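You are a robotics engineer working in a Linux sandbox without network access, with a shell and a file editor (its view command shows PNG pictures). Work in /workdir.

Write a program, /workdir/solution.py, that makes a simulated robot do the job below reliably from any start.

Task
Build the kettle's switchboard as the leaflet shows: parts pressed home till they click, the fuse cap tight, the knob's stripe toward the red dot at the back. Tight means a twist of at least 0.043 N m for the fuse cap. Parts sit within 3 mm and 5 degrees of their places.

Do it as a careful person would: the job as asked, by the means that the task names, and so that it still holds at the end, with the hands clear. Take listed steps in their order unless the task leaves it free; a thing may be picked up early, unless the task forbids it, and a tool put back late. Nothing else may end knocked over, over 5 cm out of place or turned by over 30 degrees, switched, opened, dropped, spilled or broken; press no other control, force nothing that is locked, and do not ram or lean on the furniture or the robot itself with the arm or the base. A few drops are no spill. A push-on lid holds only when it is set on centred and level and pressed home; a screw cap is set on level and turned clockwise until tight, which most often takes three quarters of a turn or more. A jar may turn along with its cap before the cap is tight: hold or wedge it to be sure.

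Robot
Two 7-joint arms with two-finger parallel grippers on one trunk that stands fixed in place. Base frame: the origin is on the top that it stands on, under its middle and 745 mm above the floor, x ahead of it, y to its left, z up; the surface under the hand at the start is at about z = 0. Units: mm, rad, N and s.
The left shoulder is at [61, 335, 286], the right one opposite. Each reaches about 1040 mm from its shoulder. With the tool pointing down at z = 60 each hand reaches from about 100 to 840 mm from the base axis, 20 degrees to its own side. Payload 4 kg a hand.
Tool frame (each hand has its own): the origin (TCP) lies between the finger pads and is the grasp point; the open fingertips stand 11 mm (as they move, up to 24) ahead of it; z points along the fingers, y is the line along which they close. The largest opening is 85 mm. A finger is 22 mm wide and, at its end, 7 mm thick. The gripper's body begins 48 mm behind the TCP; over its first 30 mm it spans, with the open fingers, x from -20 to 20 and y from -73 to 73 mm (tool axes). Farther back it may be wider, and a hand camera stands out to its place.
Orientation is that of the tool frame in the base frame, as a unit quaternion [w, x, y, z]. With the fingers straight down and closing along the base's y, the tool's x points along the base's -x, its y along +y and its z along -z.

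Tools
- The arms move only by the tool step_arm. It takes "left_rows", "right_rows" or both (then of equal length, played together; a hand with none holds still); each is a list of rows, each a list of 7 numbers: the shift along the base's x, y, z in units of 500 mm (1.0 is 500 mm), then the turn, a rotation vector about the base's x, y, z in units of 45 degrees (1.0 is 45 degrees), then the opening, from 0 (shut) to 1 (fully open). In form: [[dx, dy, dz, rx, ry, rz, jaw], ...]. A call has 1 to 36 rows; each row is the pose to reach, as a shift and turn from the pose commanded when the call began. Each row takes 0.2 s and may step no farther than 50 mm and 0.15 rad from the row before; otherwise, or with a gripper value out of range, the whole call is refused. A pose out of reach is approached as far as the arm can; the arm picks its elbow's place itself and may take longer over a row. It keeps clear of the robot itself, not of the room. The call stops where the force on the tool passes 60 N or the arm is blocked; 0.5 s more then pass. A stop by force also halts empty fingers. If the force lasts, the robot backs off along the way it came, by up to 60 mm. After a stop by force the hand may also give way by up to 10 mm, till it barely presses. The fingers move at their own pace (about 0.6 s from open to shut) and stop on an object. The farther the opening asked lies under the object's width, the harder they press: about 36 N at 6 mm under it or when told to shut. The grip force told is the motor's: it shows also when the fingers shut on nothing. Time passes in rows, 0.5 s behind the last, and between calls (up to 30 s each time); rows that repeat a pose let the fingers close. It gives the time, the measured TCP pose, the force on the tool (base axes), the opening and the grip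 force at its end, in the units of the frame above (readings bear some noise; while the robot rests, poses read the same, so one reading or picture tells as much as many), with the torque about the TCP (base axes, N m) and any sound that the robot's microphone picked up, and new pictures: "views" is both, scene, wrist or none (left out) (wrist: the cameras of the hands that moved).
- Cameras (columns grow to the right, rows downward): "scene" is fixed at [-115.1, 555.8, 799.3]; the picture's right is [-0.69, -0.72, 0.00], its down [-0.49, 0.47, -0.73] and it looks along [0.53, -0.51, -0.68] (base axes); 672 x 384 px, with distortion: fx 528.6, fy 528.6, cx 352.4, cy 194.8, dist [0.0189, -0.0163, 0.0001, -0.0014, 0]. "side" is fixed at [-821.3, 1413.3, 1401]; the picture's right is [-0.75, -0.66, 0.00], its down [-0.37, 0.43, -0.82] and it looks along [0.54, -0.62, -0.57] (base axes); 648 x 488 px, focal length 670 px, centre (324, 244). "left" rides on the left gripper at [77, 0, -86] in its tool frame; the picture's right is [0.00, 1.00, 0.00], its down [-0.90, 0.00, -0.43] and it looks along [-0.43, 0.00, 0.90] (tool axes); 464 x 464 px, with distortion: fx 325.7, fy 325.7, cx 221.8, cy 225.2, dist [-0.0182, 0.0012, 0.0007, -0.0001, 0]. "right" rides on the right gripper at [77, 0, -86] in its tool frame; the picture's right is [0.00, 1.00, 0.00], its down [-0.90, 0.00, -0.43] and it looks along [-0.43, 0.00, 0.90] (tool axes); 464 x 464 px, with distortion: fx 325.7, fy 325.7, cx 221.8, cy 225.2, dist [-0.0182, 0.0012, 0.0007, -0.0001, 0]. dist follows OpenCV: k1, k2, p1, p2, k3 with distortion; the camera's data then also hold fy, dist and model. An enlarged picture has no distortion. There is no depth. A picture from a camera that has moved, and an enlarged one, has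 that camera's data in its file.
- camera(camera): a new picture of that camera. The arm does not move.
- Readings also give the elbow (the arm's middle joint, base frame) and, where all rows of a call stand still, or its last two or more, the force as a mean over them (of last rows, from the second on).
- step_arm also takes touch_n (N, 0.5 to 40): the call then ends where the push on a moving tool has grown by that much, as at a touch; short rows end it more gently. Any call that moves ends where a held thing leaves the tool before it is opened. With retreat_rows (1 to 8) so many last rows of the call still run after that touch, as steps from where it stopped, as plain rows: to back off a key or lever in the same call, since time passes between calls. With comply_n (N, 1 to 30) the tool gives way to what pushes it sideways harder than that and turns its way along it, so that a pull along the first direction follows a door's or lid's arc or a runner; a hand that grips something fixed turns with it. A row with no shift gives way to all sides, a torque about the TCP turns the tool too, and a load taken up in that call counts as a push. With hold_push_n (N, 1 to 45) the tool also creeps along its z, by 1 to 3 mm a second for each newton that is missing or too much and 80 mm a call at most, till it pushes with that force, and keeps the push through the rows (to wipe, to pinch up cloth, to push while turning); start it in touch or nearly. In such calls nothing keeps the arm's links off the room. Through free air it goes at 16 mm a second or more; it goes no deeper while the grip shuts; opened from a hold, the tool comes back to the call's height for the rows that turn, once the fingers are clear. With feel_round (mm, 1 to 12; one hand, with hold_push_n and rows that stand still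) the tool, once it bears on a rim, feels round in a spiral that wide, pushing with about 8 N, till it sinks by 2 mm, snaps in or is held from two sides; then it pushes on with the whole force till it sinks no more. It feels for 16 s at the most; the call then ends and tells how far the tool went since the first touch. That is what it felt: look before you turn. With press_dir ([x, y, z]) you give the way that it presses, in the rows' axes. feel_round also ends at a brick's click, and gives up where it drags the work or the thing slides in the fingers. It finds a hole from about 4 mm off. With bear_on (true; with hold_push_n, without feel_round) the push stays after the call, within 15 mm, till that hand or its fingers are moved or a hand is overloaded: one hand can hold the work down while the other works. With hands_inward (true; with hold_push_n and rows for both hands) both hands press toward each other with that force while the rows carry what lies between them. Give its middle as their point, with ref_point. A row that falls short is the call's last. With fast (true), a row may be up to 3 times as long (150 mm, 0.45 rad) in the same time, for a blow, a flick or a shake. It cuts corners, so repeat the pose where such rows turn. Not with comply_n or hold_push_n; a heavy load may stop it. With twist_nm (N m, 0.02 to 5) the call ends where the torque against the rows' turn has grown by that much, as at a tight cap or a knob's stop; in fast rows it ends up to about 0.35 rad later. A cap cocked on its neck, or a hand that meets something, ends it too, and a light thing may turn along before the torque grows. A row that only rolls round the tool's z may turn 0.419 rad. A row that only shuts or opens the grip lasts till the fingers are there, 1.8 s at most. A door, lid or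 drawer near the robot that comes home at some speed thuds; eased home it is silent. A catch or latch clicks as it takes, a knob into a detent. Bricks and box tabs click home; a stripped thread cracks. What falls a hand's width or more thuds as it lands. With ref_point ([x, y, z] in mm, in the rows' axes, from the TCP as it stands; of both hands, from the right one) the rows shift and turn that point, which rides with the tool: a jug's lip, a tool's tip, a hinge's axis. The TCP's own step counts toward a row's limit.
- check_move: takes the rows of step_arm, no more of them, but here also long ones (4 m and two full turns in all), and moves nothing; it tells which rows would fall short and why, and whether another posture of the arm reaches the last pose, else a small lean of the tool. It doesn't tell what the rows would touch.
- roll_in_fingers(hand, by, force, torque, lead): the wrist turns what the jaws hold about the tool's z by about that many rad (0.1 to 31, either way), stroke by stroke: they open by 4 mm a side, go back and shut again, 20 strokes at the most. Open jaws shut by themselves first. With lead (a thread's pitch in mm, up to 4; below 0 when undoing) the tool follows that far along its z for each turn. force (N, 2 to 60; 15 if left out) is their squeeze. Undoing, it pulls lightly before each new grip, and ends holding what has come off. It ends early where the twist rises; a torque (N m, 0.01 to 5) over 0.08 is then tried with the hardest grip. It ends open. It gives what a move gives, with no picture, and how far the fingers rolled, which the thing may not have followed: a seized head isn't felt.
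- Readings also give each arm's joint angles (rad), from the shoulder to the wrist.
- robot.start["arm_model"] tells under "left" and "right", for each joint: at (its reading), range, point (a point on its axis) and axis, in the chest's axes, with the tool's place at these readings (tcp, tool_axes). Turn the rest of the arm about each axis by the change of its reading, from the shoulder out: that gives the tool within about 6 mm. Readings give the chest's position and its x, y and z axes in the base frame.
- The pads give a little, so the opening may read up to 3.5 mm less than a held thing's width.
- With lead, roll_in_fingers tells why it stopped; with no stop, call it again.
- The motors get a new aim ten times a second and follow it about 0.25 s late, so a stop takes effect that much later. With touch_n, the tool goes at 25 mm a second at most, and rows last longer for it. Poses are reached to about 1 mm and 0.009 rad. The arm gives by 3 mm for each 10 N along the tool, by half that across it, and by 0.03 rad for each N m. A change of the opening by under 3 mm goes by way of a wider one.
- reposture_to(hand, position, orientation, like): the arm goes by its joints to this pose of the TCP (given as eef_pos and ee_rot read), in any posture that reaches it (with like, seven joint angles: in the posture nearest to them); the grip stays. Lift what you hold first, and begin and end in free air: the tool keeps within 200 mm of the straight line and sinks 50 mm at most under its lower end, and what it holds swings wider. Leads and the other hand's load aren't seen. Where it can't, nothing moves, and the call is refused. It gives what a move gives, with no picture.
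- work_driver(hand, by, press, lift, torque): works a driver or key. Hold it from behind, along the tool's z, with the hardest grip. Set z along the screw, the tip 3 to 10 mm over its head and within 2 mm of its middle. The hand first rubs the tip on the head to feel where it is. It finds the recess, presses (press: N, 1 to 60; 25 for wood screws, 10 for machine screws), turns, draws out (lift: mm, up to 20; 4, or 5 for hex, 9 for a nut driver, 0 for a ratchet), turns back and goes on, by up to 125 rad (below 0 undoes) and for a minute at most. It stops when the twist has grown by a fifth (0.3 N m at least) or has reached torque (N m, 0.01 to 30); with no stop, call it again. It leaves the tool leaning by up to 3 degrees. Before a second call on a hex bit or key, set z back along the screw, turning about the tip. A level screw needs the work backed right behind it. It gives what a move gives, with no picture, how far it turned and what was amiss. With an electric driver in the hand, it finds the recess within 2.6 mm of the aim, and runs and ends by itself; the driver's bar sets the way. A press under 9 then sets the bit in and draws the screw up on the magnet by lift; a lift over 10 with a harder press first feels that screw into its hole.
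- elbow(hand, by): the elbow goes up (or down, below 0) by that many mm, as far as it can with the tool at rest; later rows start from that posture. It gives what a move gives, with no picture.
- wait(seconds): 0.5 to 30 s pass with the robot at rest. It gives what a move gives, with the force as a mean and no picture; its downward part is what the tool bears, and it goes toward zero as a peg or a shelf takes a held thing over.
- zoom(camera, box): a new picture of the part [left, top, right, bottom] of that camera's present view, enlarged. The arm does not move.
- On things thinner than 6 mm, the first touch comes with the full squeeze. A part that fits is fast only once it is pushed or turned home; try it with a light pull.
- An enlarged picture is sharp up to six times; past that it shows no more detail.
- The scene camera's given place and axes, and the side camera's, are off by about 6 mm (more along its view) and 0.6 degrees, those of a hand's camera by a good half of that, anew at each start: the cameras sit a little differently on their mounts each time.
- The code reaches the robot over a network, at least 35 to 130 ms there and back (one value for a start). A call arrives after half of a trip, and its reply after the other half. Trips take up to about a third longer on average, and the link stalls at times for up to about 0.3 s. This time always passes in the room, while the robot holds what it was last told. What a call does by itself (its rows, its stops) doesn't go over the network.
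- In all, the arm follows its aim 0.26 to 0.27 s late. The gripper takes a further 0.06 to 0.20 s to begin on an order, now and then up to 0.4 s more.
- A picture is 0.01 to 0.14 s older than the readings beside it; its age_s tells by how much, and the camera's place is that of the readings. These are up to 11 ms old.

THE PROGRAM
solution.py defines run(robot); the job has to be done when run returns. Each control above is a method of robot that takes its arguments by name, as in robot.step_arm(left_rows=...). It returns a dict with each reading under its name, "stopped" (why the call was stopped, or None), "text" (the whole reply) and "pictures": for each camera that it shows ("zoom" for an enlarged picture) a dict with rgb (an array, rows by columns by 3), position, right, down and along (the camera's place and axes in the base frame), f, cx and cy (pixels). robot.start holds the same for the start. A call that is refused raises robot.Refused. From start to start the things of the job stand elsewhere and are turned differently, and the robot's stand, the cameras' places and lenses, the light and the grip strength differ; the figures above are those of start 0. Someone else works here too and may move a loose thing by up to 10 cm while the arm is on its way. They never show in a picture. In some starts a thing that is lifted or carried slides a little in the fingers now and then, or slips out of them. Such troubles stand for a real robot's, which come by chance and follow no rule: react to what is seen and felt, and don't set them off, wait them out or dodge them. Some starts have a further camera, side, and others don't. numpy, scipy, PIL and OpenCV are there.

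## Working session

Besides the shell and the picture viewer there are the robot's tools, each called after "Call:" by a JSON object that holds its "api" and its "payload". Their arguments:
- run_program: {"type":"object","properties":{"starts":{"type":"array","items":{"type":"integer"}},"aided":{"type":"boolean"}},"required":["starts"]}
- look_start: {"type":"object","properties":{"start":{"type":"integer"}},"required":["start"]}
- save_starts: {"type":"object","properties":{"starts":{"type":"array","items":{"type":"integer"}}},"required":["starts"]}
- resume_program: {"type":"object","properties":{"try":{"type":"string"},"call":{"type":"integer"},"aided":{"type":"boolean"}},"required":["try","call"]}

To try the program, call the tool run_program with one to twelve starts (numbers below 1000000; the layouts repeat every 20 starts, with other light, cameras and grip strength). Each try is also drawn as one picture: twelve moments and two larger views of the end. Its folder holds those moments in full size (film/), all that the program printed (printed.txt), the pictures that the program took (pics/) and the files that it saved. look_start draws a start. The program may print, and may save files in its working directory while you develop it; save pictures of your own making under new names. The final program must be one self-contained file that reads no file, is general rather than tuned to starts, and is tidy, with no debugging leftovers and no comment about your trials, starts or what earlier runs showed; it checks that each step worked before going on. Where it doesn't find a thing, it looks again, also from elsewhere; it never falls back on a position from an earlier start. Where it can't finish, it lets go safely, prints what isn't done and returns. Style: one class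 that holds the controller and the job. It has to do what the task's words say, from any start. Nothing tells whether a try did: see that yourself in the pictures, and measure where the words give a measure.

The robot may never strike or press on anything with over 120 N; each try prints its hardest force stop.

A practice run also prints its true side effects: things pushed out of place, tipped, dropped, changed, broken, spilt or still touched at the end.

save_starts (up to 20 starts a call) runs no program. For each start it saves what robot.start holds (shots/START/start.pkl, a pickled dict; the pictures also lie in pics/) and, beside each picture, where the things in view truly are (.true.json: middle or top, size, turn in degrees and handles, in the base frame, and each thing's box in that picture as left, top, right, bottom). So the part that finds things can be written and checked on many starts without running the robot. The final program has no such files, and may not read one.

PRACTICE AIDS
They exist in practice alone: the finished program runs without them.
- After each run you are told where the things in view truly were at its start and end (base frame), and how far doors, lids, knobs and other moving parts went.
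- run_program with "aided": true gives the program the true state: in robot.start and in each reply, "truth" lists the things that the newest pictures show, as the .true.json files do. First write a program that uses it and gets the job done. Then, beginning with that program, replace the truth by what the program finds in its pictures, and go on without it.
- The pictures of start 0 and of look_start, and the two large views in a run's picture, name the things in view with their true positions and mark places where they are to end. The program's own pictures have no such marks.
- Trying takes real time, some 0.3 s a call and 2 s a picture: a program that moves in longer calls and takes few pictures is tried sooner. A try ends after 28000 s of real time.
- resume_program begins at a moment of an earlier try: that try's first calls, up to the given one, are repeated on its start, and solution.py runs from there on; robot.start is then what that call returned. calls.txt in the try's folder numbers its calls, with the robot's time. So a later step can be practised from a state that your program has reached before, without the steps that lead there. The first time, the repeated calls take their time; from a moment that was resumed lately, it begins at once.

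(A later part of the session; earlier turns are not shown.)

```bash
cd /workdir && cat src/a_geom.py src/b_things.py src/d_arm.py src/e_grasps.py
```

```text
import contextlib
import functools
import itertools
import re
from types import SimpleNamespace

import cv2
import numpy as np
from scipy.optimize import least_squares, linear_sum_assignment, linprog
from scipy.spatial import ConvexHull
from scipy.spatial.transform import Rotation

# ---------------------------------------------------------------- poses (4 x 4, mm)

EX, EY, EZ = np.eye(3)


def unit(v):
    v = np.asarray(v, float)
    return v / (np.linalg.norm(v, axis=-1, keepdims=True) + 1e-12)


def pose(rotation=None, position=(0, 0, 0)):
    T = np.eye(4)
    if rotation is not None:
        T[:3, :3] = rotation
    T[:3, 3] = position
    return T


def shift(x=0.0, y=0.0, z=0.0):
    return pose(None, (x, y, z))


def turn(axis, degrees):
    return pose(Rotation.from_rotvec(unit(axis) * np.radians(degrees)).as_matrix())


def twist(v):
    """The pose for a rotation vector followed by a shift."""
    return pose(cv2.Rodrigues(np.array(v[:3], float))[0], v[3:])


def rotvec(R):
    return Rotation.from_matrix(R[:3, :3]).as_rotvec()


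def inverse(T):
    return pose(T[:3, :3].T, -T[:3, :3].T @ T[:3, 3])


def apply(T, points):
    return np.asarray(points, float) @ T[:3, :3].T + T[:3, 3]


def angle_between(a, b):
    return float(np.degrees(np.arccos(np.clip(unit(a) @ unit(b), -1, 1))))


def tilt(T):
    return angle_between(T[:3, 2], EZ)


def heading(T):
    return float(np.degrees(np.arctan2(T[1, 0], T[0, 0])))


def about(point, T):
    """The motion T, made about this point."""
    return pose(None, point) @ T @ pose(None, -np.asarray(point))


def spread_directions(count):
    z, a = 1 - (2 * np.arange(count) + 1) / count, 2.39996 * np.arange(count)
    return np.c_[np.sqrt(1 - z * z) * np.cos(a), np.sqrt(1 - z * z) * np.sin(a), z]


def leaning(source, target):
    """The shortest turn that takes one direction to another."""
    axis = np.cross(source, target)
    return turn(axis if np.linalg.norm(axis) > 1e-9 else EX, angle_between(source, target))


def beside(A, B):
    """How far two poses lie apart, seen from above."""
    return float(np.linalg.norm((A - B)[:2, 3]))


def gap(A, B):
    """How far two poses lie apart: mm and degrees."""
    return float(np.linalg.norm(A[:3, 3] - B[:3, 3])), float(np.degrees(np.linalg.norm(rotvec(A @ inverse(B)))))


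# ---------------------------------------------------------------- shapes: convex solids and the marks drawn on them

COLOURS = ("black", "white", "grey", "red", "orange", "green", "steel", "gold", "brown", "mat", "wood", "print", "any")


def block(width, depth, low, high, x=0.0, y=0.0):
    return np.array([(x + i * width / 2, y + k * depth / 2, z) for i in (-1, 1) for k in (-1, 1) for z in (low, high)])


def ring(diameter, z, x=0.0, y=0.0, sides=24):
    a = np.arange(sides) * 2 * np.pi / sides
    return np.c_[x + diameter / 2 * np.cos(a), y + diameter / 2 * np.sin(a), np.full(sides, float(z))]


def lathe(*profile, x=0.0, y=0.0, sides=24):
    """A round solid through the given (diameter, height) pairs."""
    return np.vstack([ring(diameter, z, x, y, sides) for diameter, z in profile])


def outline(width, depth, z, x=0.0, y=0.0):
    return np.array([(x + i * width / 2, y + k * depth / 2, z) for i, k in ((-1, -1), (1, -1), (1, 1), (-1, 1))])


def planes_of(points):
    equations = ConvexHull(points).equations
    return equations[np.unique(np.round(equations, 5) + 0.0, axis=0, return_index=True)[1]]


def moved_planes(T, plane_sets):
    back = inverse(T)
    return [planes @ back for planes in plane_sets]


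def edge_samples(solids, marks, spacing):
    """Rows of place, direction, the normals on either side, length, and 0 / 1 / 2 for a crease, a rounding, a mark."""
    rows = []

    def add(a, b, first, second, kind):
        length = np.linalg.norm(b - a)
        count = max(1, round(length / spacing))
        for t in (np.arange(count) + 0.5) / count:
            rows.append([*(a + t * (b - a)), *((b - a) / length), *first, *second, length / count, kind])

    for points, _ in solids:
        hull = ConvexHull(points)
        for i, (corners, neighbours) in enumerate(zip(hull.simplices, hull.neighbors)):
            for opposite, k in enumerate(neighbours):
                first, second = hull.equations[i, :3], hull.equations[k, :3]
                if k > i and first @ second < 0.9999:
                    add(*points[np.delete(corners, opposite)], first, second, first @ second > 0.45)
    for points, normal, _ in marks:
        for a, b in zip(points, np.roll(points, -1, axis=0)):
            add(a, b, normal, normal, 2)
    return np.array(rows)


def skin_samples(solids, marks, spacing):
    """Rows of place, normal, area and colour, spread evenly over the surfaces."""
    rows = []
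    for points, colour in solids:
        hull = ConvexHull(points)
        a, b, c = points[hull.simplices].transpose(1, 0, 2)
        areas = np.linalg.norm(np.cross(b - a, c - a), axis=1) / 2
        count = max(12, int(areas.sum() / spacing ** 2))
        steps = np.arange(count) + 0.5
        face = np.searchsorted(np.cumsum(areas), steps / count * areas.sum())
        u, v = np.sqrt(steps * 0.7548777 % 1)[:, None], (steps * 0.5698403 % 1)[:, None]
        places = (1 - u) * a[face] + u * (1 - v) * b[face] + u * v * c[face]
        rows.append(np.c_[places, hull.equations[face, :3], np.tile((areas.sum() / count, COLOURS.index(colour)), (count, 1))])
    rows = np.vstack(rows)
    for points, normal, colour in marks:
        if colour:
            prism = planes_of(np.vstack([points - normal, points + normal]))
            rows[(rows[:, :3] @ prism[:, :3].T + prism[:, 3]).max(1) < 0, 7] = COLOURS.index(colour)
    return rows


def make_shape(solids, marks=(), spacing=1.5):
    """A shape from convex solids (points, colour) and closed marks (points, normal, colour) that lie on them."""
    edges, skin = edge_samples(solids, marks, spacing), skin_samples(solids, marks, 1.8 * spacing)
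    corners = np.vstack([points for points, _ in solids])
    return SimpleNamespace(points=edges[:, :3], tangents=edges[:, 3:6], first=edges[:, 6:9], second=edges[:, 9:12],
                           length=edges[:, 12], rounded=edges[:, 13] == 1, mark=edges[:, 13] == 2,
                           skin=skin[:, :3], normals=skin[:, 3:6], area=skin[:, 6], colour=skin[:, 7].astype(int),
                           solids=solids, marks=marks, planes=[planes_of(points) for points, _ in solids],
                           corners=corners[ConvexHull(corners).vertices], middle=(corners.min(0) + corners.max(0)) / 2,
                           size=np.ptp(corners, axis=0), skin_shown=None, edges_shown=None)


def hidden(points, eye, plane_sets, clearance=0.25):
    """Which points the convex solids hide from the eye."""
    rays = eye - points
    covered = np.zeros(len(points), bool)
    for planes in plane_sets:
        height = points @ planes[:, :3].T + planes[:, 3] + clearance
        slope = rays @ planes[:, :3].T
        t = -height / np.where(np.abs(slope) < 1e-9, 1e-9, slope)
        enter = np.where(slope < 0, t, 0).max(1)
        leave = np.where(slope >= 0, t, 1).min(1)
        covered |= np.maximum(enter, 0) < np.minimum(leave, 1)
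    return covered
# ---------------------------------------------------------------- the things of the job
# Each thing's own axes: x along the switchboard, y toward its back, z up.

BOARD_TOP, CASE_TOP = 9.0, 59.0
SLOTS = ((-100.8, 22), (-78.2, 22), (-55.6, 22), (-22.0, 44), (11.6, 22), (45.2, 44), (89.8, 44))
CASE = make_shape([(block(280, 104, -50, -40), "brown"), (block(248, 66, -40, 0), "white")],
                  [(outline(width - 3.4, 34.6, 0, x), EZ, "any") for x, width in SLOTS], spacing=3)
FUSE_STAND, LIGHT_STAND, FRAME_REST = shift(-310, 95), shift(320, 92), shift(0, -85, 10)
BOARD = make_shape([(block(735.6, 295.6, -1, 0), "mat"), (block(28, 28, 0, 12, *FUSE_STAND[:2, 3]), "wood"),
                    (block(48, 40, 0, 18, *LIGHT_STAND[:2, 3]), "any"),
                    *[(block(12, 70, 0, 10, x, FRAME_REST[1, 3]), "wood") for x in (-80, 80)]], spacing=6)
LEAFLET = make_shape([(np.array([(x, y, z) for x in (-210, 210) for y, z in ((0, 0), (124, 265), (128, 263), (6, 0))]),
                       "print"), (block(420, 189, 0, 1, y=100.5), "print")], spacing=8)
LEAFLET_ROOM = np.array([(x, y, z) for x in (-210, 210) for y, z in ((0, 0), (124, 265), (130, 265), (195, 0))])

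ROOM = [block(4000, 4000, -200, -BOARD_TOP), block(740, 300, -BOARD_TOP, 0), block(4000, 200, -BOARD_TOP, 2000, y=545),
        block(200, 4000, -BOARD_TOP, 2000, x=815)]
TABLE_TOP = np.array([(-615, -380), (615, 355)])
UNSEEN_ROOM = [block(4000, 4000, -200, 110), block(600, 4000, 0, 275, x=750), block(200, 4000, 0, 2000, x=835),
               block(4000, 200, 0, 2000, y=-775)]


def module(width, colour, solids=(), marks=()):
    """A flange on a black body with a brass clip at either end."""
    body = np.vstack([block(width - 6.4, 31.6, 0, 0), block(width - 4, 34, 1.2, 20.15)])
    clips = [(np.array([(x, side * 17.0, z) for x, z in ((-3.1, 3), (3.1, 3), (3.1, 12), (-3.1, 12))]), side * EY, "any")
             for side in (-1, 1)]
    return make_shape([(body, "black"), (block(width - 0.3, 39.7, 20.15, 30.85), colour), *solids], [*clips, *marks])


def rocker(colour):
    return [(np.vstack([block(17, 0, 31, 32.4), block(17, 0, 31, 34, y=y)]), colour) for y in (-16, 16)]


def holes(*places):
    return [(ring(diameter, 31, x, y, 16), EZ, "any") for diameter, x, y in places]


def dial():
    ticks = [(apply(turn(EZ, angle), outline(0.6, 3.1, 31, 0, 16)), EZ, None) for angle in range(30, 360, 30)]
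    return [(ring(5, 31, 0, 16.6, 12), EZ, "red"), *ticks]


def rounded_box(width, depth, low, high, radius):
    inset = [(0, 1, 1), (1, 0, 1), (1, 1, 0), (0.3, 0.3, 1), (0.3, 1, 0.3), (1, 0.3, 0.3)]
    return np.vstack([block(width - 2 * radius * i, depth - 2 * radius * k, low + radius * n, high - radius * n)
                      for i, k, n in inset])


def make_part(name, shape, seat, band, entry, release, press, folds=2, is_round=False, stand=None):
    """
    seat: its place in the case's axes; band: the heights between which it is gripped;
    entry, release: how far over its seat it meets its guide, and where it is let go;
    press: the opening and height of the fingertips that press it home, and their force;
    folds: how many turns of it fit (0: any); stand: its holder in the board's axes, if it cannot stand alone.
    """
    return SimpleNamespace(name=name, shape=shape, seat=seat, band=band, entry=entry, release=release, press=press,
                           folds=folds, is_round=is_round, stand=stand, clicks=press[2] > 10)


def slot_part(name, slot, shape, top=31.0, folds=2):
    return make_part(name, shape, shift(SLOTS[slot][0], 0, -20), (20, 31), 20, 10, (22, top, 25), folds)


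PARTS = {part.name: part for part in (
    slot_part("fuse holder", 0, module(22, "black", [(lathe((11.4, 31), (11.4, 37), (10.6, 38)), "black")],
                                       [(ring(8, 38, sides=16), EZ, None)])),
    slot_part("pilot lamp", 1, module(22, "orange", [(block(16, 30, 31, 33), "orange")]), 33),
    slot_part("red switch", 2, module(22, "red", rocker("red")), 33.7),
    slot_part("three-pin socket", 3, module(44, "white", marks=holes((7.4, 0, 11), (5.5, -9.5, -8), (5.5, 9.5, -8))), folds=1),
    slot_part("white switch", 4, module(22, "white", rocker("white")), 33.7),
    slot_part("two-pin socket", 5, module(44, "grey", marks=holes((5.9, -9.5, 0), (5.9, 9.5, 0)))),
    slot_part("timer unit", 6, module(44, "white", [(lathe((6, 31), (6, 40.5), (4, 42), sides=12), "steel")], dial()), folds=1),
    make_part("cover frame", make_shape([*[(block(246, 9.4, 0, 9, y=y), "gold") for y in (-25.3, 25.3)],
                                         *[(block(10.4, 41.2, 0, 9, x=x), "gold") for x in (-117.8, 117.8)]], spacing=3),
              shift(), (0, 9), 11, 3, (45, 9, 30)),
    make_part("fuse", make_shape([(lathe((6, low), (6, high), sides=16), colour)
                                  for low, high, colour in ((6, 29, "any"), (0, 6, "steel"), (29, 35, "steel"))], spacing=1),
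              shift(SLOTS[0][0], 0, -6.7), (0, 35), 24.7, 6, (0, 35, 4), 0, True, FUSE_STAND),
    make_part("fuse cap", make_shape([(lathe((19.6, 0), (19.3, 21)), "black")], [(ring(12.6, 0), -EZ, None)]),
              shift(SLOTS[0][0], 0, 11), (0, 21), 7.5, 2.5, (0, 21, 4), 0, True),
    make_part("timer knob", make_shape([(lathe((25.3, 0), (23.5, 17)), "black")],
                                       [(outline(2.6, 11, 17.8, 0, 5.6), EZ, "white"), (ring(6.4, 0, sides=12), -EZ, None)]),
              shift(SLOTS[6][0], 0, 11.3), (0, 17), 10.7, 3, (0, 17, 18), 1, True),
    make_part("night light", make_shape([(rounded_box(38, 34, 16, 38, 3), "green"),
                                         (lathe((27, 38), (26, 42), (21.5, 46), (12, 49), (3, 50)), "white"),
                                         *[(lathe((2.4, 0), (4.2, 2), (4.2, 16), x=x, sides=8), "any") for x in (-9.5, 9.5)]]),
              shift(SLOTS[5][0], 0, -5), (18, 36), 16, 7, (0, 50, 40), stand=LIGHT_STAND @ shift(z=1)))}
FRAME, FUSE, CAP, KNOB = map(PARTS.get, ("cover frame", "fuse", "fuse cap", "timer knob"))
CAP_PITCH, CAP_TORQUE = 1.5, 0.12
STRIPE = make_shape([(block(2.6, 11, 17.7, 17.8, y=5.6), "white")], spacing=0.7)


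def seats(part):
    """All the turns of a part's seat that are as good as one another."""
    return [part.seat @ turn(EZ, angle) for angle in range(0, 360, 360 // (part.folds or 12))]


def misturn(part, T):
    """By how many degrees a part at T, in the case's axes, is turned from the nearest way that it should sit."""
    return part.folds and (heading(T) + 180 / part.folds) % (360 / part.folds) - 180 / part.folds


@functools.cache
def assembly(*names):
    """The case with these parts in their places, as one shape."""
    solids, marks = list(CASE.solids), list(CASE.marks)
    for part in map(PARTS.get, names):
        solids += [(apply(part.seat, points), colour) for points, colour in part.shape.solids
                   if apply(part.seat, points)[:, 2].max() > 0.5]
        marks += [(apply(part.seat, points), normal, colour) for points, normal, colour in part.shape.marks
                  if normal[2] > 0.5]
    return make_shape(solids, marks, spacing=3)
# ---------------------------------------------------------------- arm kinematics

HANDS = ("left", "right")
DOWN = pose(np.diag([-1.0, 1.0, -1.0]))
CAMERA_PLACE = np.array([77.0, 0.0, -86.0])
CAMERA_IN_TOOL = pose(np.array([[0, 1, 0], [-0.9027, 0, -0.4303], [-0.4303, 0, 0.9027]]).T, CAMERA_PLACE)
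ELBOW_UP = np.array([0.0, 0.5, 0.0, 1.7, 0.0, 0.9, 0.0])


def other_hand(hand):
    return HANDS[1 - HANDS.index(hand)]


def make_arm(model, chest):
    return SimpleNamespace(at=np.array(model["at"]), limits=np.array(model["range"]).T,
                           points=apply(chest, model["point"]), axes=unit(np.array(model["axis"]) @ chest[:3, :3].T),
< truncated lines 324-329 >
..., 3))
    places, axes = [], []
    for point, axis, angle in zip(arm.points, arm.axes, (Q - arm.at).T):
        places.append(R @ point + t)
        axes.append(R @ axis)
        K = np.cross(np.eye(3), axis)
        R = R @ (np.eye(3) + np.sin(angle)[:, None, None] * K + (1 - np.cos(angle))[:, None, None] * (K @ K))
        t = places[-1] - R @ point
    tools = np.tile(np.eye(4), (len(Q), 1, 1))
    tools[:, :3, :3], tools[:, :3, 3] = R @ arm.tool[:3, :3], R @ arm.tool[:3, 3] + t
    return np.stack(places, 1), np.stack(axes, 1), tools


def discomfort(arm, Q):
    """A cost, with its slope, for joints near their ends and for an elbow that leans aside."""
    room = np.array([0.5, 0.4, 0.5, 0.12, 0.5, 0.35, 0.5])
    over = (np.maximum(0, Q - arm.limits[1] + room) - np.maximum(0, arm.limits[0] + room - Q)) / room
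    lean = np.array([0.02, 0, 0.3, 0, 0.03, 0, 0.02])
    return (over ** 2 + lean * Q ** 2).sum(1), 2 * (over / room + lean * Q)


def solve_joints(arm, targets, Q, rounds=30):
    """Joint angles for the tool poses, starting from Q, and which of the poses were reached."""
    Q = np.array(Q, float)
    for left in range(rounds, -1, -1):
        places, axes, tools = forward(arm, Q)
        error = np.c_[(targets[:, :3, 3] - tools[:, :3, 3]) / 300,
                      Rotation.from_matrix(targets[:, :3, :3] @ tools[:, :3, :3].transpose(0, 2, 1)).as_rotvec()]
        if not left:
            return Q, np.linalg.norm(error, axis=1) < 0.006
        J = np.concatenate([np.cross(axes, tools[:, None, :3, 3] - places) / 300, axes], 2)
        back = J @ np.linalg.inv(J.transpose(0, 2, 1) @ J + 1e-3 * np.eye(6))
        ease = -np.clip(0.15 * discomfort(arm, Q)[1], -0.25, 0.25) * (left > 4)
        step = ease + np.einsum("nij,nj->ni", back, error - np.einsum("nij,ni->nj", J, ease))
        step /= np.maximum(1, np.abs(step).max(1, keepdims=True) / 0.5)
        Q = np.clip(Q + step, arm.limits[0] + 0.02, arm.limits[1] - 0.02)


def seed_postures(arm, target):
    """Elbow-up postures that face the target's wrist, with several twists of elbow and wrist."""
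    reach = target[:3, 3] - 300 * target[:3, 2] - arm.points[1]
    facing = np.arctan2(reach[1], reach[0]) * np.sign(arm.axes[0, 2])
    seeds = [ELBOW_UP + (facing + swing, 0, swing * 1.3, 0, wrist, bend, roll)
             for swing, wrist, bend in ((0, 0, 0), (0, 0, -1.7), (0.7, 1.3, 0), (-0.7, -1.3, 0), (0, 1.3, -1.7), (0, -1.3, -1.7))
             for roll in (-1.6, 1.6)]
    return np.clip(seeds, *arm.limits)


def best_postures(arm, target):
    """The different postures that reach a tool pose, the easiest first, each with its cost; a straight wrist costs more."""
    seeds = seed_postures(arm, target)
    Q, reached = solve_joints(arm, np.tile(target, (len(seeds), 1, 1)), seeds)
    costs, found = discomfort(arm, Q)[0] + np.maximum(0, 0.35 - np.abs(Q[:, 5])), []
    for i in np.argsort(costs):
        if reached[i] and all(np.abs(Q[i] - posture).max() > 0.3 for posture, _ in found):
            found.append((Q[i], costs[i]))
    return found


def glide(A, B, roll_turns=0, stride=45.0):
    """Tool poses from A to B, a row apart: the tool leans over directly and rolls about itself on the way."""
    lean = np.cross(A[:3, 2], B[:3, 2])
    lean = unit(lean) * np.radians(angle_between(A[:3, 2], B[:3, 2]))
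    rest = (twist([*lean, 0, 0, 0]) @ A)[:3, :3].T @ B[:3, :3]
    roll = np.arctan2(rest[1, 0], rest[0, 0]) + 2 * np.pi * roll_turns
    way = B[:3, 3] - A[:3, 3]
    count = int(max(np.linalg.norm(way) / stride, np.hypot(np.linalg.norm(lean), roll) / 0.14)) + 1
    return [pose((twist([*lean * t, 0, 0, 0]) @ A @ turn(EZ, np.degrees(roll) * t))[:3, :3], A[:3, 3] + way * t)
            for t in np.arange(1, count + 1) / count]


def through(poses, roll_turns=0, stride=45.0):
    """Rows along the poses; the extra turns are made on the leg that turns most."""
    legs = [(A, B) for A, B in zip(poses, poses[1:]) if max(gap(A, B)) > 0.01] or [(poses[0], poses[-1])]
    widest = np.argmax([gap(A, B)[1] for A, B in legs])
    return [T for i, (A, B) in enumerate(legs) for T in glide(A, B, roll_turns * (i == widest), stride)]


def track(arm, path, q):
    """The joint angles along a path that begins near the posture q, or None where the arm cannot follow."""
    Q = [q]
    for T in path:
        found, reached = solve_joints(arm, T[None], Q[-1][None], 7)
        if not reached[0] or np.abs(found[0] - Q[-1]).max() > 0.6:
            return None
        Q.append(found[0])
    return np.array(Q[1:])


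def alike(arm, first, second):
    """Whether two postures hold the elbow and the wrist in much the same way."""
    elbows = forward(arm, np.array([first, second]))[0][:, 3]
    return np.linalg.norm(elbows[0] - elbows[1]) < 160 and np.abs(first - second)[4:].max() < 1.2


def bend(posture):
    """To which side the wrist is bent. A swing of the joints with a thing in the hand has to keep to one side."""
    return posture[..., 5] > 0


def short_swings(arm, first, last):
    """Postures on the way to the last, so close together that the tool goes about straight from one to the next."""
    places = forward(arm, np.linspace(first, last, 20))[2][:, :3, 3]
    stray = np.linalg.norm(places - np.linspace(places[0], places[-1], 20), axis=1).max()
    if stray < 130 and places[:, 2].min() > places[[0, -1], 2].min() - 30 and abs(first - last)[4] < 2:
        return [last]
    return short_swings(arm, first, (first + last) / 2) + short_swings(arm, (first + last) / 2, last)


def raised(T, level):
    return shift(z=max(0.0, level - T[2, 3])) @ T


def detour(A, B):
    """A pose half way between two, drawn in to where the arms have most room."""
    path = glide(A, B, stride=10)
    T = path[len(path) // 2].copy()
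    T[0, 3] = 330
    return T


def upright_tool(x, y, z, yaw=180.0, lean=0.0):
    return shift(x, y, z) @ turn(EZ, yaw) @ turn(EY, lean) @ DOWN


def camera_over(x, y, z, yaw=180.0, lean=0.0):
    """The tool pose that puts its camera at this place."""
    return upright_tool(x, y, z, yaw, lean) @ shift(*-CAMERA_PLACE)


PARKED = {"left": upright_tool(290, 540, 320), "right": upright_tool(290, -540, 320)}
STATIONS = [(hand, camera_over(x, side * y - 20, 430, lean=lean)) for hand, side in zip(HANDS, (1, -1))
            for x, y, lean in ((430, 400, 25), (430, 140, 25), (300, 140, 0), (300, 400, 0))]
FURTHER_STATIONS = [(hand, camera_over(x, side * y - 20, 400, 180 + side * yaw, lean)) for hand, side in zip(HANDS, (1, -1))
                    for x, y, yaw, lean in ((500, 480, 0, 35), (480, 280, -50, 25), (380, 0, -70, 15), (230, 0, 0, 20),
                                            (260, 230, 0, 10), (250, 560, 0, 15))]


# ---------------------------------------------------------------- the robot as spheres (x, y, z, radius) among solids

def tip_depth(opening):
    return float(np.interp(opening, (0, 10, 25, 40, 50, 60, 70, 85), (24.2, 24.4, 23.9, 22.5, 21, 18.9, 16.4, 11)))


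def chain(a, b, radius, count):
    return np.c_[np.linspace(a, b, count), np.full(count, float(radius))]


PALM = np.array([(0, -18, -70, 21), (0, 18, -70, 21), (0, -26, -88, 22), (0, 26, -88, 22), (-20, 0, -106, 22),
                 (20, 0, -106, 22), (0, 0, -118, 41), (0, 0, -150, 43), (0, 0, -190, 46), (0, 0, -230, 46),
                 (0, 0, -270, 50), (0, 0, -305, 55), (-46, -10, -98, 16), (-46, 10, -98, 16), (-46, -10, -118, 16),
                 (-46, 10, -118, 16), (83, 0, -102, 24), (55, 0, -116, 12), (62, -25, -160, 24), (62, 25, -160, 24)], float)
MAST = np.vstack([chain((0, 0, 15), (0, 0, 75), 47, 3), chain((55, 0, 105), (-100, 0, 105), 32, 6),
                  chain((0, 0, 130), (-170, 0, 780), 24, 18), [(-140, 0, 880, 90)]])


def hand_spheres(opening):
    y, z = opening / 2, tip_depth(opening)
    crank = 0.8 * (1 - opening / 85) - 0.12
    knuckle, link = np.array([0, y + 25.7, z - 51]), np.array([0, 30.6 + 31.7 * np.cos(crank), -83.5 + 31.7 * np.sin(crank)])
    finger = [chain((x, y + 3.3, z - 3.3), (x, y + 3.3, z - 34), 3.3, 6) for x in (-7.7, 0, 7.7)]
    finger += [chain((x, y + 1, z - 1), (x, y + 5.6, z - 1), 1, 2) for x in (-10, 10)]
    finger += [chain((x, y + 8, z - 10), (x, y + 8, z - 34), 4.5, 4) for x in (-3.5, 3.5)]
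    for x in (-8, 8):
        finger += [chain((x, y + 8, z - 43), knuckle + (x, 0, 0), 7, 3), chain(knuckle + (x, 0, -8), link + (x, 0, 0), 8, 5),
                   chain((1.5 * x, y + 7, z - 46), (1.5 * x, 13, -77), 7.5, 4)[:3]]
    finger = np.vstack(finger)
    return np.vstack([finger, finger * (1, -1, 1, 1), PALM])


def carried(tools, spheres):
    """The spheres as each of the poses carries them."""
    tools = np.asarray(tools)
    centres = spheres[:, :3] @ np.swapaxes(tools[..., :3, :3], -1, -2) + tools[..., None, :3, 3]
    return np.concatenate([centres, np.broadcast_to(spheres[:, 3:], centres.shape[:-1] + (1,))], -1)


def link_spheres(arm, Q):
    """Upper arm and forearm for rows of joint angles."""
    places = forward(arm, np.atleast_2d(Q))[0]
    centres = np.concatenate([np.linspace(places[:, 1], places[:, 3], 8, axis=1),
                              np.linspace(places[:, 3], places[:, 5], 6, axis=1)[:, 1:]], 1)
    radii = np.array([60, 58, 54, 52, 50, 50, 56, 60, 54, 48, 46, 46, 52.0])
    return np.concatenate([centres, np.broadcast_to(radii[:, None], centres.shape[:2] + (1,))], -1)


def arm_spheres(arm, posture, tool):
    return np.vstack([link_spheres(arm, posture)[0], carried(tool, np.vstack([PALM, chain((0, -30, -20), (0, 30, -20), 45, 2)]))])


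def column_spheres(arm):
    x, y = arm.points[0, :2]
    return np.vstack([chain((x, y, 10), (x, y, 220), 48, 8), [(x, y, 286, 62)]])


def clearance(spheres, solids=(), others=None):
    """For each set of spheres the least gap to the solids (planes, corners) and to other spheres."""
    spheres = np.asarray(spheres, np.float32)
    flat = spheres.reshape(-1, 4)
    low, high = flat[:, :3] - flat[:, 3:] - 40, flat[:, :3] + flat[:, 3:] + 40
    gaps = np.full(len(flat), 40, np.float32)
    for planes, corners in solids:
        near = np.flatnonzero(((high > corners.min(0)) & (low < corners.max(0))).all(1))
        gaps[near] = np.minimum(gaps[near], (flat[near, :3] @ planes[:, :3].T + planes[:, 3]).max(1) - flat[near, 3])
    if others is not None:
        for x, y, z, radius in others[((others[:, :3] + others[:, 3:] > low.min(0))
                                       & (others[:, :3] - others[:, 3:] < high.max(0))).all(1)].astype(np.float32):
            gaps = np.minimum(gaps, np.sqrt((flat[:, 0] - x) ** 2 + (flat[:, 1] - y) ** 2 + (flat[:, 2] - z) ** 2) - flat[:, 3] - radius)
    return gaps.reshape(spheres.shape[:-1]).min(-1)


def solid(points, T=np.eye(4)):
    corners = apply(T, points)
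    return planes_of(corners).astype(np.float32), corners
# ---------------------------------------------------------------- ways to hold a part

BACK_OFF, LEAST_ROOM, BODY_MARGIN, STEEPEST, SPARE = 45.0, 1.2, 13.0, 70.0, 7.0


def slant(tool):
    """How far a tool leans from straight down, in degrees."""
    return 180 - tilt(tool)


def holds_for(part, T):
    """For each direction from which the fingers can take a part at T: tool poses in the part's axes and their costs."""
    low, high = part.band
    lying = part.is_round and 30 < tilt(T) < 150
    offsets = np.array([*itertools.product((40,) if part is FRAME else (0, -7, 7), np.arange(4, 20, 1.5))])
    for azimuth in np.arange(0, 360, 30 if part.is_round else 90) + lying * np.degrees(np.arctan2(T[2, 1], T[2, 0])):
        width, breadth = part.shape.size[:2] if azimuth % 180 else part.shape.size[1::-1]
        half = 2.5 if part.is_round else breadth / 2 - 0.5
        face = np.array([(x, 0, z) for x in np.arange(-half, half + 0.1) for z in np.arange(low + 0.5, high) - (low + high) / 2])
        for lean in (0,) if part is FRAME else range(-180, 180, 15):
            direction = turn(EY, lean) @ DOWN
            centred = turn(EZ, azimuth) @ shift(z=(low + high) / 2) @ direction
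            if width > 70 or slant(T @ centred) > STEEPEST:
                continue
            x, _, z = (face @ direction[:3, :3]).T
            slides, tips = offsets[:, 0], z.min() - 0.5 + offsets[:, 1]
            covered = ((np.abs(x - slides[:, None]) <= 11) & (z < tips[:, None] - 1)).sum(1)
            costs = np.where(covered > 12, -0.5 * np.log(covered / 200 + 1e-6), np.inf) + 0.015 * np.abs(slides - slides[0])
            yield SimpleNamespace(width=width, costs=costs, tools=np.array(
                [centred @ shift(slide, 0, tip - tip_depth(width)) for slide, tip in zip(slides, tips)]))


def working_spheres(width, spare=SPARE):
    """The hand, both shut on a thing and opened a little, with more of a margin around its body."""
    spheres = np.vstack([hand_spheres(width), hand_spheres(width + spare)[:-len(PALM)]])
    spheres[:, 3] += np.clip(-spheres[:, 2] / 14, 0, 7)
    return spheres


def cramp(tools, spheres, solids, others):
    """A cost for each tool pose by how little room the hand has there and on its way out."""
    room = clearance(carried(tools, spheres), solids, others)
    fine = room > LEAST_ROOM
    if fine.any():
        way_out = tools[fine, None] @ np.array([shift(z=-BACK_OFF * share) for share in (0.3, 0.6, 1)])
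        room[fine] = np.minimum(room[fine], clearance(carried(way_out, spheres), solids, others).min(1))
    return np.where(room > LEAST_ROOM, 1 / (np.abs(room) + 1), np.inf)


def steps_to_upright(T):
    return int(tilt(T) > 45) + int(tilt(T) > 112)


def set_on(part, spot, turned):
    """The pose of a part that rests, turned so, on a spot."""
    corners = part.shape.corners @ turned[:3, :3].T
    return pose(turned[:3, :3], spot - [*(turned[:2, :3] @ part.shape.middle), corners[:, 2].min()])


def righting_tools(part, T):
    """The two poses, half way between level and upright, in which a hand would take a lying part to stand it up."""
    middle, yaw = apply(T, part.shape.middle), np.degrees(np.arctan2(T[1, 2], T[0, 2]))
    return np.array([upright_tool(*middle + 22 * unit(T[:3, 2] + EZ), yaw, 45) @ turn(EZ, roll) for roll in (0, 180)])


def resting_places(part, T, spots):
    """Poses in which a part that lies at T can be set down for a new grip, with what the detour costs."""
    ups = [EX, -EX] + [EY, -EY] * (not part.is_round) + [EZ] * (part.stand is None)
    if part.is_round:
        ups[:2] = unit(ring(2, 0, sides=12) @ turn(EZ, -np.degrees(np.arctan2(T[2, 1], T[2, 0])))[:3, :3])
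    for (rank, spot), up, yaw in itertools.product(enumerate(spots), ups, range(0, 360, 45)):
        place = set_on(part, spot, turn(EZ, yaw) @ leaning(up, EZ))
        steps = steps_to_upright(place)
        if up @ T[2, :3] > -0.3 or steps == 0:
            awkward = steps * 0.5 * abs(place[0, 2]) + 0.3 * abs(up[1]) * (part.stand is None and not part.is_round)
            yield place, 1.5 * (1 + steps) + 4 * (steps >= steps_to_upright(T)) + 0.15 * rank + awkward
```

```bash
cd /workdir && cat src/y1_control.py src/y2_search.py
```

```text
# ---------------------------------------------------------------- the controller and the job

class Builder:
    """Drives the two arms and builds the switchboard."""

    def __init__(self, robot):
        self.robot, self.reply = robot, robot.start
        chest = pose(np.array(robot.start["chest axes"]).T, robot.start["chest position"])
        self.arms = {hand: make_arm(robot.start["arm_model"][hand], chest) for hand in HANDS}
        self.lenses = {hand: robot.start["pictures"][hand] for hand in HANDS}
        self.aim = {hand: self.measured(hand) for hand in HANDS}
        self.opening = dict.fromkeys(HANDS, 85.0)
        self.mount = dict.fromkeys(HANDS, CAMERA_IN_TOOL)
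        self.troubles = (RuntimeError, ValueError, cv2.error, robot.Refused)
        self.random = np.random.default_rng(0)
        self.held = None
        self.board = self.case = self.leaflet = None
        self.mat, self.loose, self.last_seen = {}, {}, {}
        self.built, self.sounds, self.failures = [], [], []
        self.parked_spheres = {hand: arm_spheres(arm, best_postures(arm, PARKED[hand])[0][0], PARKED[hand])
                               for hand, arm in self.arms.items()}

    # ------------------------------------------------------------ readings and plain moves

    def order(self, control, **arguments):
        """Call one of the robot's controls; True when it ran to its end."""
        self.reply = getattr(self.robot, control)(**arguments)
        for line in re.findall(r"heard: (.*)", self.reply["text"]):
            self.sounds += re.findall(r"snap|click|pop|crack|thud", line)
        return not self.reply["stopped"] and "out of reach" not in self.reply["text"]

    def measured(self, hand):
        w, x, y, z = self.reply[hand + "_ee_rot"]
        return pose(Rotation.from_quat([x, y, z, w]).as_matrix(), self.reply[hand + "_eef_pos"])

    def joints(self, hand):
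        return np.array(self.reply[hand + "_joint angles"], float)

    def width(self, hand):
        return float(self.reply[hand + "_width"])

    def follow(self, hand, path, **options):
        """Play the tool poses as rows; True when they ran to their end."""
        for first in range(0, len(path), 20):
            start, leg = self.aim[hand], path[first:first + 20]
            rows = [[*(T[:3, 3] - start[:3, 3]) / 500, *rotvec(T @ inverse(start)) / (np.pi / 4), self.opening[hand] / 85]
                    for T in leg]
            arrived = self.order("step_arm", **{hand + "_rows": np.array(rows).tolist()}, **options)
            self.aim[hand] = self.reckon(hand, [start, *leg], arrived)
            if not arrived:
                return False
        return True

    def reckon(self, hand, path, arrived):
        """The pose that the arm now tends to: the rows' end, mended a little by the reading, which scatters around it."""
        now = self.measured(hand)
        if not arrived:
            on_line = "row's line" in self.reply["text"]
            return min(through(path, stride=0.25), key=lambda T: sum(gap(T, now))) if on_line else now
        if np.linalg.norm(self.reply[hand + "_force"]) > 2.5:
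            return path[-1]
        trust = 0.25 if 0.1 < gap(path[-2], path[-1])[0] < 16 else 0.0
        return pose(now[:3, :3], path[-1][:3, 3] + trust * (now - path[-1])[:3, 3])

    def move(self, hand, goal, stride=45.0, rest=0, **options):
        return self.follow(hand, glide(self.aim[hand], goal, stride=stride) + [goal] * rest, **options)

    def grip(self, hand, opening):
        self.opening[hand] = float(np.clip(opening, 0, 85))
        return self.follow(hand, [self.aim[hand]])

    def swing(self, hand, goal, posture):
        x, y, z, w = Rotation.from_matrix(goal[:3, :3]).as_quat().tolist()
        arrived = self.order("reposture_to", hand=hand, position=goal[:3, 3].tolist(), orientation=[w, x, y, z],
                             like=posture.tolist())
        self.aim[hand] = goal if arrived else self.measured(hand)
        return arrived

    # ------------------------------------------------------------ getting about

    def things(self, but=()):
        """Everything that stands on the table, by name: its shape and pose."""
        things = {name: (PARTS[name].shape, T) for name, T in self.loose.items() if name not in but}
        things.update({name: (PARTS[name].shape, self.case @ PARTS[name].seat) for name in self.built})
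        return {**things, "board": (BOARD, self.board), "case": (CASE, self.case), "leaflet": (LEAFLET, self.leaflet)}

    def obstacles(self, but=()):
        if self.board is None:
            return [solid(points) for points in UNSEEN_ROOM]
        return [solid(LEAFLET_ROOM, self.leaflet), *[solid(points, self.board) for points in ROOM],
                *[solid(points, T) for shape, T in self.things(but).values() for points, _ in shape.solids]]

    def bystander(self, hand):
        """The other arm, as it stands."""
        other = other_hand(hand)
        return arm_spheres(self.arms[other], self.joints(other), self.measured(other))

    def trunk_spheres(self):
        return np.vstack([MAST, *map(column_spheres, self.arms.values())])

    def tool_spheres(self, hand):
        """The hand with what it holds, in the tool's axes."""
        spheres = hand_spheres(max(self.opening[hand], min(self.width(hand), 85)))
        if self.held and self.held.hand == hand:
            points = apply(self.held.T, self.held.part.shape.points[::5])
            spheres = np.vstack([spheres, np.c_[points, np.zeros(len(points))]])
        return spheres

    def room_for_links(self, hand, Q, solids, bystander):
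        links = link_spheres(self.arms[hand], Q)
        others = np.vstack([MAST, column_spheres(self.arms[other_hand(hand)]), bystander])
        return np.minimum(clearance(links[:, 2:], solids, others),
                          clearance(links[:, -3:], (), column_spheres(self.arms[hand])))

    def find_way(self, hand, goal, posture, roundabout=False):
        """A clear way to a pose: rows, then swings of the joints where rows would strain the arm, then rows again."""
        start, now, arm = self.aim[hand], self.joints(hand), self.arms[hand]
        solids, bystander = self.obstacles(), self.bystander(hand)
        spheres, others = self.tool_spheres(hand), np.vstack([self.trunk_spheres(), bystander])
        strain, laden = discomfort(arm, np.array([now, posture]))[0].max(), self.held and self.held.hand == hand

        def room(tools, Q):
            if Q is None:
                return clearance(carried(tools, spheres), solids, others)
            return self.room_for_links(hand, Q, solids, bystander)

        def is_clear(tools, margin, Q=None):
            ends = room([start, goal], None if Q is None else np.array([now, posture]))
            away = np.linalg.norm(np.array(tools)[:, None, :3, 3] - [start[:3, 3], goal[:3, 3]], axis=2)
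            return (room(tools, Q) > np.minimum(margin, (ends + 0.15 * np.maximum(0, away - 30)).min(1)) - 1).all()

        def by_rows(A, B, margin):
            routes = [([start, A, B, goal], turns) for turns in ((0, -1, 1) if gap(start, goal)[1] > 70 else (0,))]
            for corners, turns in [*routes, ([start, A, detour(A, B), B, goal], 0)]:
                path = through(corners, turns)
                Q = track(arm, path, now) if is_clear(through(corners, turns, 15), margin) else None
                if (Q is not None and alike(arm, Q[-1], posture) and is_clear(path, margin, Q)
                        and discomfort(arm, Q)[0].max() < strain + 0.4):
                    return path, [], []

        def by_swings(A, B, margin, detours):
            up, down = through([start, A]), through([B, goal])
            rising, sinking = track(arm, up, now), track(arm, through([goal, B]), posture)
            if min(A[2, 3], B[2, 3]) < 125 or rising is None or sinking is None or not is_clear(up + down, margin):
                return None
            first, last = rising[-1], sinking[-1]
            aside = self.random.normal(size=(detours, 7)) * np.linspace(0.2, 0.9, detours)[:, None]
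            middles = np.clip((first + last) / 2 + aside, arm.limits[0] + 0.15, arm.limits[1] - 0.15)
            for corners in [(first, middle, last) for middle in middles] or [(first, last)]:
                legs = list(zip(corners, corners[1:]))
                Q = np.vstack([np.linspace(*leg, 30) for leg in legs])
                if laden and (bend(Q) != bend(first)).any():
                    continue
                tools = forward(arm, Q)[2]
                if is_clear(tools, margin + 11) and is_clear(tools, margin + 6, Q):
                    stops = np.array([stop for leg in legs for stop in short_swings(arm, *leg)])
                    swings = list(zip([*forward(arm, stops)[2][:-1], B], stops))
                    return up if A[2, 3] > start[2, 3] else [], swings, down if B[2, 3] > goal[2, 3] else []

        def ways(margin):
            levels = [0, *(z for z in (130, 170, 230, 300, 380, 440) if z > min(start[2, 3], goal[2, 3]))]
            ends = [(raised(start @ shift(z=-back), level), raised(goal @ shift(z=-back), level))
                    for back in (0, 70) for level in levels]
            for A, B in ends:
                yield by_rows(A, B, margin)
                if not roundabout:
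                    yield by_swings(A, B, margin, 0)
            for A, B in ends:
                yield by_swings(A, B, margin, 20)

        if room([goal], posture[None])[0] < 6:
            return None
        return next(filter(None, itertools.chain(ways(14), ways(6))), None)

    def travel(self, hand, goal, posture=None):
        """Bring the hand to a pose, in the given posture or else in another; True when it got there."""
        postures = [q for q, _ in best_postures(self.arms[hand], goal)]
        if self.held and self.held.hand == hand:
            postures.sort(key=lambda q: bend(q) != bend(self.joints(hand)))
        for posture in ([] if posture is None else [posture]) + postures[:3]:
            for roundabout in (False, True):
                way = self.find_way(hand, goal, posture, roundabout)
                if way is None:
                    break
                before, swings, after = way
                with contextlib.suppress(self.robot.Refused):
                    return self.follow(hand, before) and all(self.swing(hand, *to) for to in swings) and self.follow(hand, after)
        return False

    def is_parked(self, hand):
        return gap(self.aim[hand], PARKED[hand])[0] < 10

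    def park(self, hand):
        return self.is_parked(hand) or self.travel(hand, PARKED[hand])

    def go(self, hand, goal, posture=None):
        """Travel once the other arm is out of the way."""
        self.park(other_hand(hand))
        return self.travel(hand, goal, posture)

    # ------------------------------------------------------------ looking

    def look(self, hand, point=None, size=None, pixels=None):
        """A picture by the hand's camera: all that it sees, or so many mm around a point."""
        lens = self.lenses[hand]
        full = np.array(lens["rgb"].shape[1::-1])
        box = [0, 0, *full]
        if point is not None:
            local = apply(inverse(self.measured(hand) @ self.mount[hand]), point)
            depth = max(local[2], 30)
            half = np.clip(size / 2 * lens["f"] / depth, full.min() / 12 + 1, full.min() / 2)
            middle = np.clip((lens["cx"], lens["cy"]) + lens["f"] * local[:2] / depth, half, full - half)
            box = [*np.round(middle - half), *np.minimum(np.round(middle - half) + round(2 * half), full)]
        picture = self.robot.zoom(camera=hand, box=[int(side) for side in box])["pictures"]["zoom"]
        view = make_view(picture, hand, self.measured(hand)[:3, 3], self.mount[hand], pixels)
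        fingers = hand_spheres(min(self.width(hand), 85))
        mask_robot(view, np.vstack([carried(view.tool, fingers[fingers[:, 2] > -95]), self.trunk_spheres(),
                                    self.bystander(hand)]), -0.6 if self.held else 2.5)
        if self.mat.get(hand) is not None:
            read_shades(view, self.mat[hand])
        return view


    # ------------------------------------------------------------ finding the workplace and the parts

    def survey(self):
        for hand in HANDS:
            self.move(hand, raised(self.aim[hand], 330))
        for hand in HANDS * 2:
            self.park(hand)
        views = self.find_workplace()
        self.calibrate_cameras()
        for view in views:
            view.T = view.tool @ self.mount[view.hand]
        self.board = best_fit(BOARD, around(self.board, 4), views, (8, 5, 3, 2, 1.5), LEVEL)[0]
        self.leaflet = best_fit(LEAFLET, around(self.leaflet, 4), views, (8, 5, 3, 2, 1.5), LEVEL)[0]
        self.last_seen[FRAME.name] = self.board @ FRAME_REST
        self.locate_frame(views)

    def find_workplace(self):
        """Find the board, the case and the leaflet; gives the views that show them."""
        views = []
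        for pair in ((1, 5), (2, 6), (0, 4), (3, 7)):
            views += [self.look(hand) for hand, station in (STATIONS[i] for i in pair) if self.go(hand, station)]
            for view in views:
                if self.mat.get(view.hand) is None:
                    self.mat[view.hand] = mat_colour(view)
            if any(self.mat.get(hand) is None for hand in HANDS):
                continue
            for view in views:
                read_shades(view, self.mat[view.hand])
            mat = np.vstack([on_level(view, np.argwhere(FITS[COLOURS.index("mat")][view.shade] > 0.7)[::20, ::-1], BOARD_TOP)
                             for view in views])
            x, y, _ = np.percentile(mat, (2, 98), 0).mean(0)
            board, board_support = find_level(BOARD, shift(x, y, BOARD_TOP) @ turn(EZ, -90), (50, 90, 15), views)
            case, case_support = find_level(CASE, board @ shift(0, 40, CASE_TOP - BOARD_TOP), (110, 110, 20), views)
            if min(board_support, case_support) > 0.25:
                self.leaflet = find_level(LEAFLET, board @ shift(90, 175, -BOARD_TOP), (70, 200, 10), views)[0]
                self.board, self.case = board, case
                return views
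        raise RuntimeError("the case on its board is not to be seen")

    def calibrate_cameras(self):
        """Learn how the cameras sit on the hands by looking at the case from far and near."""
        for _ in range(3):
            x, y, _ = self.case[:3, 3]
            views = []
            for hand, side, far in (("right", -1, STATIONS[5][1]), ("left", 1, STATIONS[1][1])):
                if self.go(hand, far):
                    views.append(self.look(hand, self.case[:3, 3], 340))
                for near in (camera_over(x + 60, y, 290), camera_over(x, y - side * 80, 270, 90 * side)):
                    if any(self.go(hand, shift(-back) @ near) for back in (0, 40, 80)):
                        views.append(self.look(hand))
            mounts, case, hands = calibrate(views, self.mount, self.case)
            for view in views:
                view.T = view.tool @ mounts[view.hand]
            agreeing = [view.hand for view in views if edge_support(CASE, case, [view], 1.0)[0] > 0.4]
            if all(min(hands.count(hand), agreeing.count(hand)) >= 2 for hand in HANDS) and len(agreeing) >= len(hands):
                self.mount, self.case = mounts, case
                return
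            self.find_case()
        raise RuntimeError("the cameras do not agree on where the case is")

    def find_case(self):
        """Look for the case afresh, from high up."""
        shape, views = assembly(*self.built), []
        for hand, station in (STATIONS[i] for i in (1, 5, 6, 2)):
            if self.go(hand, station):
                views.append(self.look(hand))
                case, support = find_level(shape, self.case, (110, 110, 30), views)
                if support > 0.45:
                    self.case = case
                    return
        raise RuntimeError("the case is not to be seen")

    def missing(self):
        return [name for name in PARTS if name not in self.loose and name not in self.built]

    def forget(self, name):
        if name in self.loose:
            self.last_seen[name] = self.loose.pop(name)

    def search(self, part):
        """Look for a part, first where it last was and then all over the table; other parts are noted on the way."""
        rounds = [STATIONS, FURTHER_STATIONS]
        if part.name in self.last_seen:
            place = self.last_seen[part.name][:2, 3]
            rounds.insert(0, sorted(STATIONS, key=lambda station: np.linalg.norm(station[1][:2, 3] - (40, 0) - place))[:2])
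        close_views = []
        for stations in rounds:
            wide_views = [self.scan(hand, part, close_views) for hand, station in stations if self.go(hand, station)]
            if FRAME.name in self.missing():
                self.locate_frame(wide_views)
            self.name_spots(close_views)
            if part.name in self.loose:
                return
        raise RuntimeError(f"the {part.name} is not to be seen")

    def scan(self, hand, wanted, close_views):
        """Look around from here, and closely at whatever is not accounted for; gives the wide view."""
        if self.opening[hand] < 85:
            self.grip(hand, 85)
        wide = self.look(hand)
        explain(wide, self.things(but=self.loose), 4)
        for name, T in list(self.loose.items()):
            colour, area = colour_scores(PARTS[name].shape, T[None], [wide], 300)
            if area[0] > 250 and colour[0] < -0.3 * area[0]:
                self.forget(name)
        for part in map(PARTS.get, self.missing()):
            if part.stand is not None:
                self.check_places(hand, wide, part, [self.board @ part.stand])
        seat = self.case @ wanted.seat
        if wanted.name in self.last_seen.keys() - self.loose and beside(self.last_seen[wanted.name], seat) < 40:
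            self.check_places(hand, wide, wanted, [shift(z=height) @ seat for height in np.arange(0, wanted.entry - 2, 4)])
        explain(wide, self.things(), 4)
        for spot in find_spots(wide, self.board):
            earlier = [view for view in close_views if view.clear and np.linalg.norm(view.aim - spot.point) < 20]
            if len(earlier) < (3 if spot.whole else 1):
                size = max(90, spot.size + 30)
                view = self.look(hand, spot.point, size, round(3.3 * size))
                view.aim, view.clear = spot.point, spot.whole
                close_views.append(view)
        return wide

    def check_places(self, hand, wide, part, places):
        """Note a part if it stands in one of these poses, which lie close together."""
        corners = apply(places[0], part.shape.corners)
        if in_sight(wide, corners[corners[:, 2] > corners[:, 2].max() - 12], surroundings(self.things()).screens).all():
            views = [self.look(hand, apply(places[0], part.shape.middle), max(90, 1.3 * part.shape.size.max()))]
            found = self.fit_in_place(part, places, views)
            if found.plausible and beside(found.T, places[0]) < 5:
                self.loose[part.name] = found.T

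    def fit_in_place(self, part, places, views):
        """The best fit of a part that stands upright in one of these poses, measured from its stand or from the case."""
        on_case = beside(places[0], self.case @ part.seat) < 10
        shape, base = (assembly(*self.built), self.case) if on_case else (BOARD, self.board)
        error = fit_pose(shape, base, views, (4, 2.5, 1.5, 1), SLIDING) @ inverse(base)
        scene = surroundings(self.things(but=[part.name]))
        scene.screens = moved_planes(error, scene.screens)
        reaches = (0.7, 0.6) if part is FUSE else (2, 1.5, 1, 0.7)
        fits = [fit_pose(part.shape, error @ T, views, reaches, LEVEL, scene.screens) for T in places]
        return best_of(judge(part, follow_stripe(part, T, views, scene.screens), views, scene) for T in fits)

    def locate_frame(self, views):
        things = self.things()
        for view in views:
            explain(view, things, 0)
        place = self.last_seen[FRAME.name]
        found = find_frame(shift(*place[:3, 3]) @ turn(EZ, heading(place)), views, surroundings(things))
        if found.support > 0.4:
            self.loose[FRAME.name] = found.T

    def name_spots(self, views):
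        """Recognise missing parts in close views; each one found makes its neighbours easier to make out."""
        found = True
        while found and set(self.missing()) - {FRAME.name}:
            things = self.things()
            spots = []
            for view in views:
                explain(view, things)
                spots += [spot for spot in find_spots(view, self.board) if spot.whole or np.linalg.norm(spot.point - view.aim) < 35]
            found = identify([name for name in self.missing() if name != FRAME.name], spots, surroundings(things))
            self.loose.update({name: fit.T for name, fit in found.items()})

    def look_at_part(self, hand, part, T):
        """Fit a part close up near the pose where it should be."""
        scene = surroundings(self.things(but=[part.name]))
        views = [self.look(hand, apply(T, part.shape.middle), 1.3 * part.shape.size.max() + 40)]
        if part.stand is not None and gap(T, self.board @ part.stand)[0] < 6 and tilt(T) < 5:
            found = self.fit_in_place(part, [self.board @ part.stand], views)
            if found.plausible and found.support > 0.55:
                return found
        found = refine(part, T, views, scene)
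        if found.support < 0.55:
            steps = [(keep, 30, (size, size, size), (size, size, size / 3)) for keep, size in ((1, 5), (8, 4), (6, 2), (3, 1))]
            guesses = climb(part.shape, T[None], views, steps, lambda poses: poses, 200)
            found = best_of([found, *(refine(part, guess, views, scene) for guess in guesses)])
        other = found if part is FRAME else best_lookalike(found, views, scene)
        found = other if other.score > 1.03 * found.score else found
        found.T = follow_stripe(part, found.T, views, scene.screens)
        return found
```

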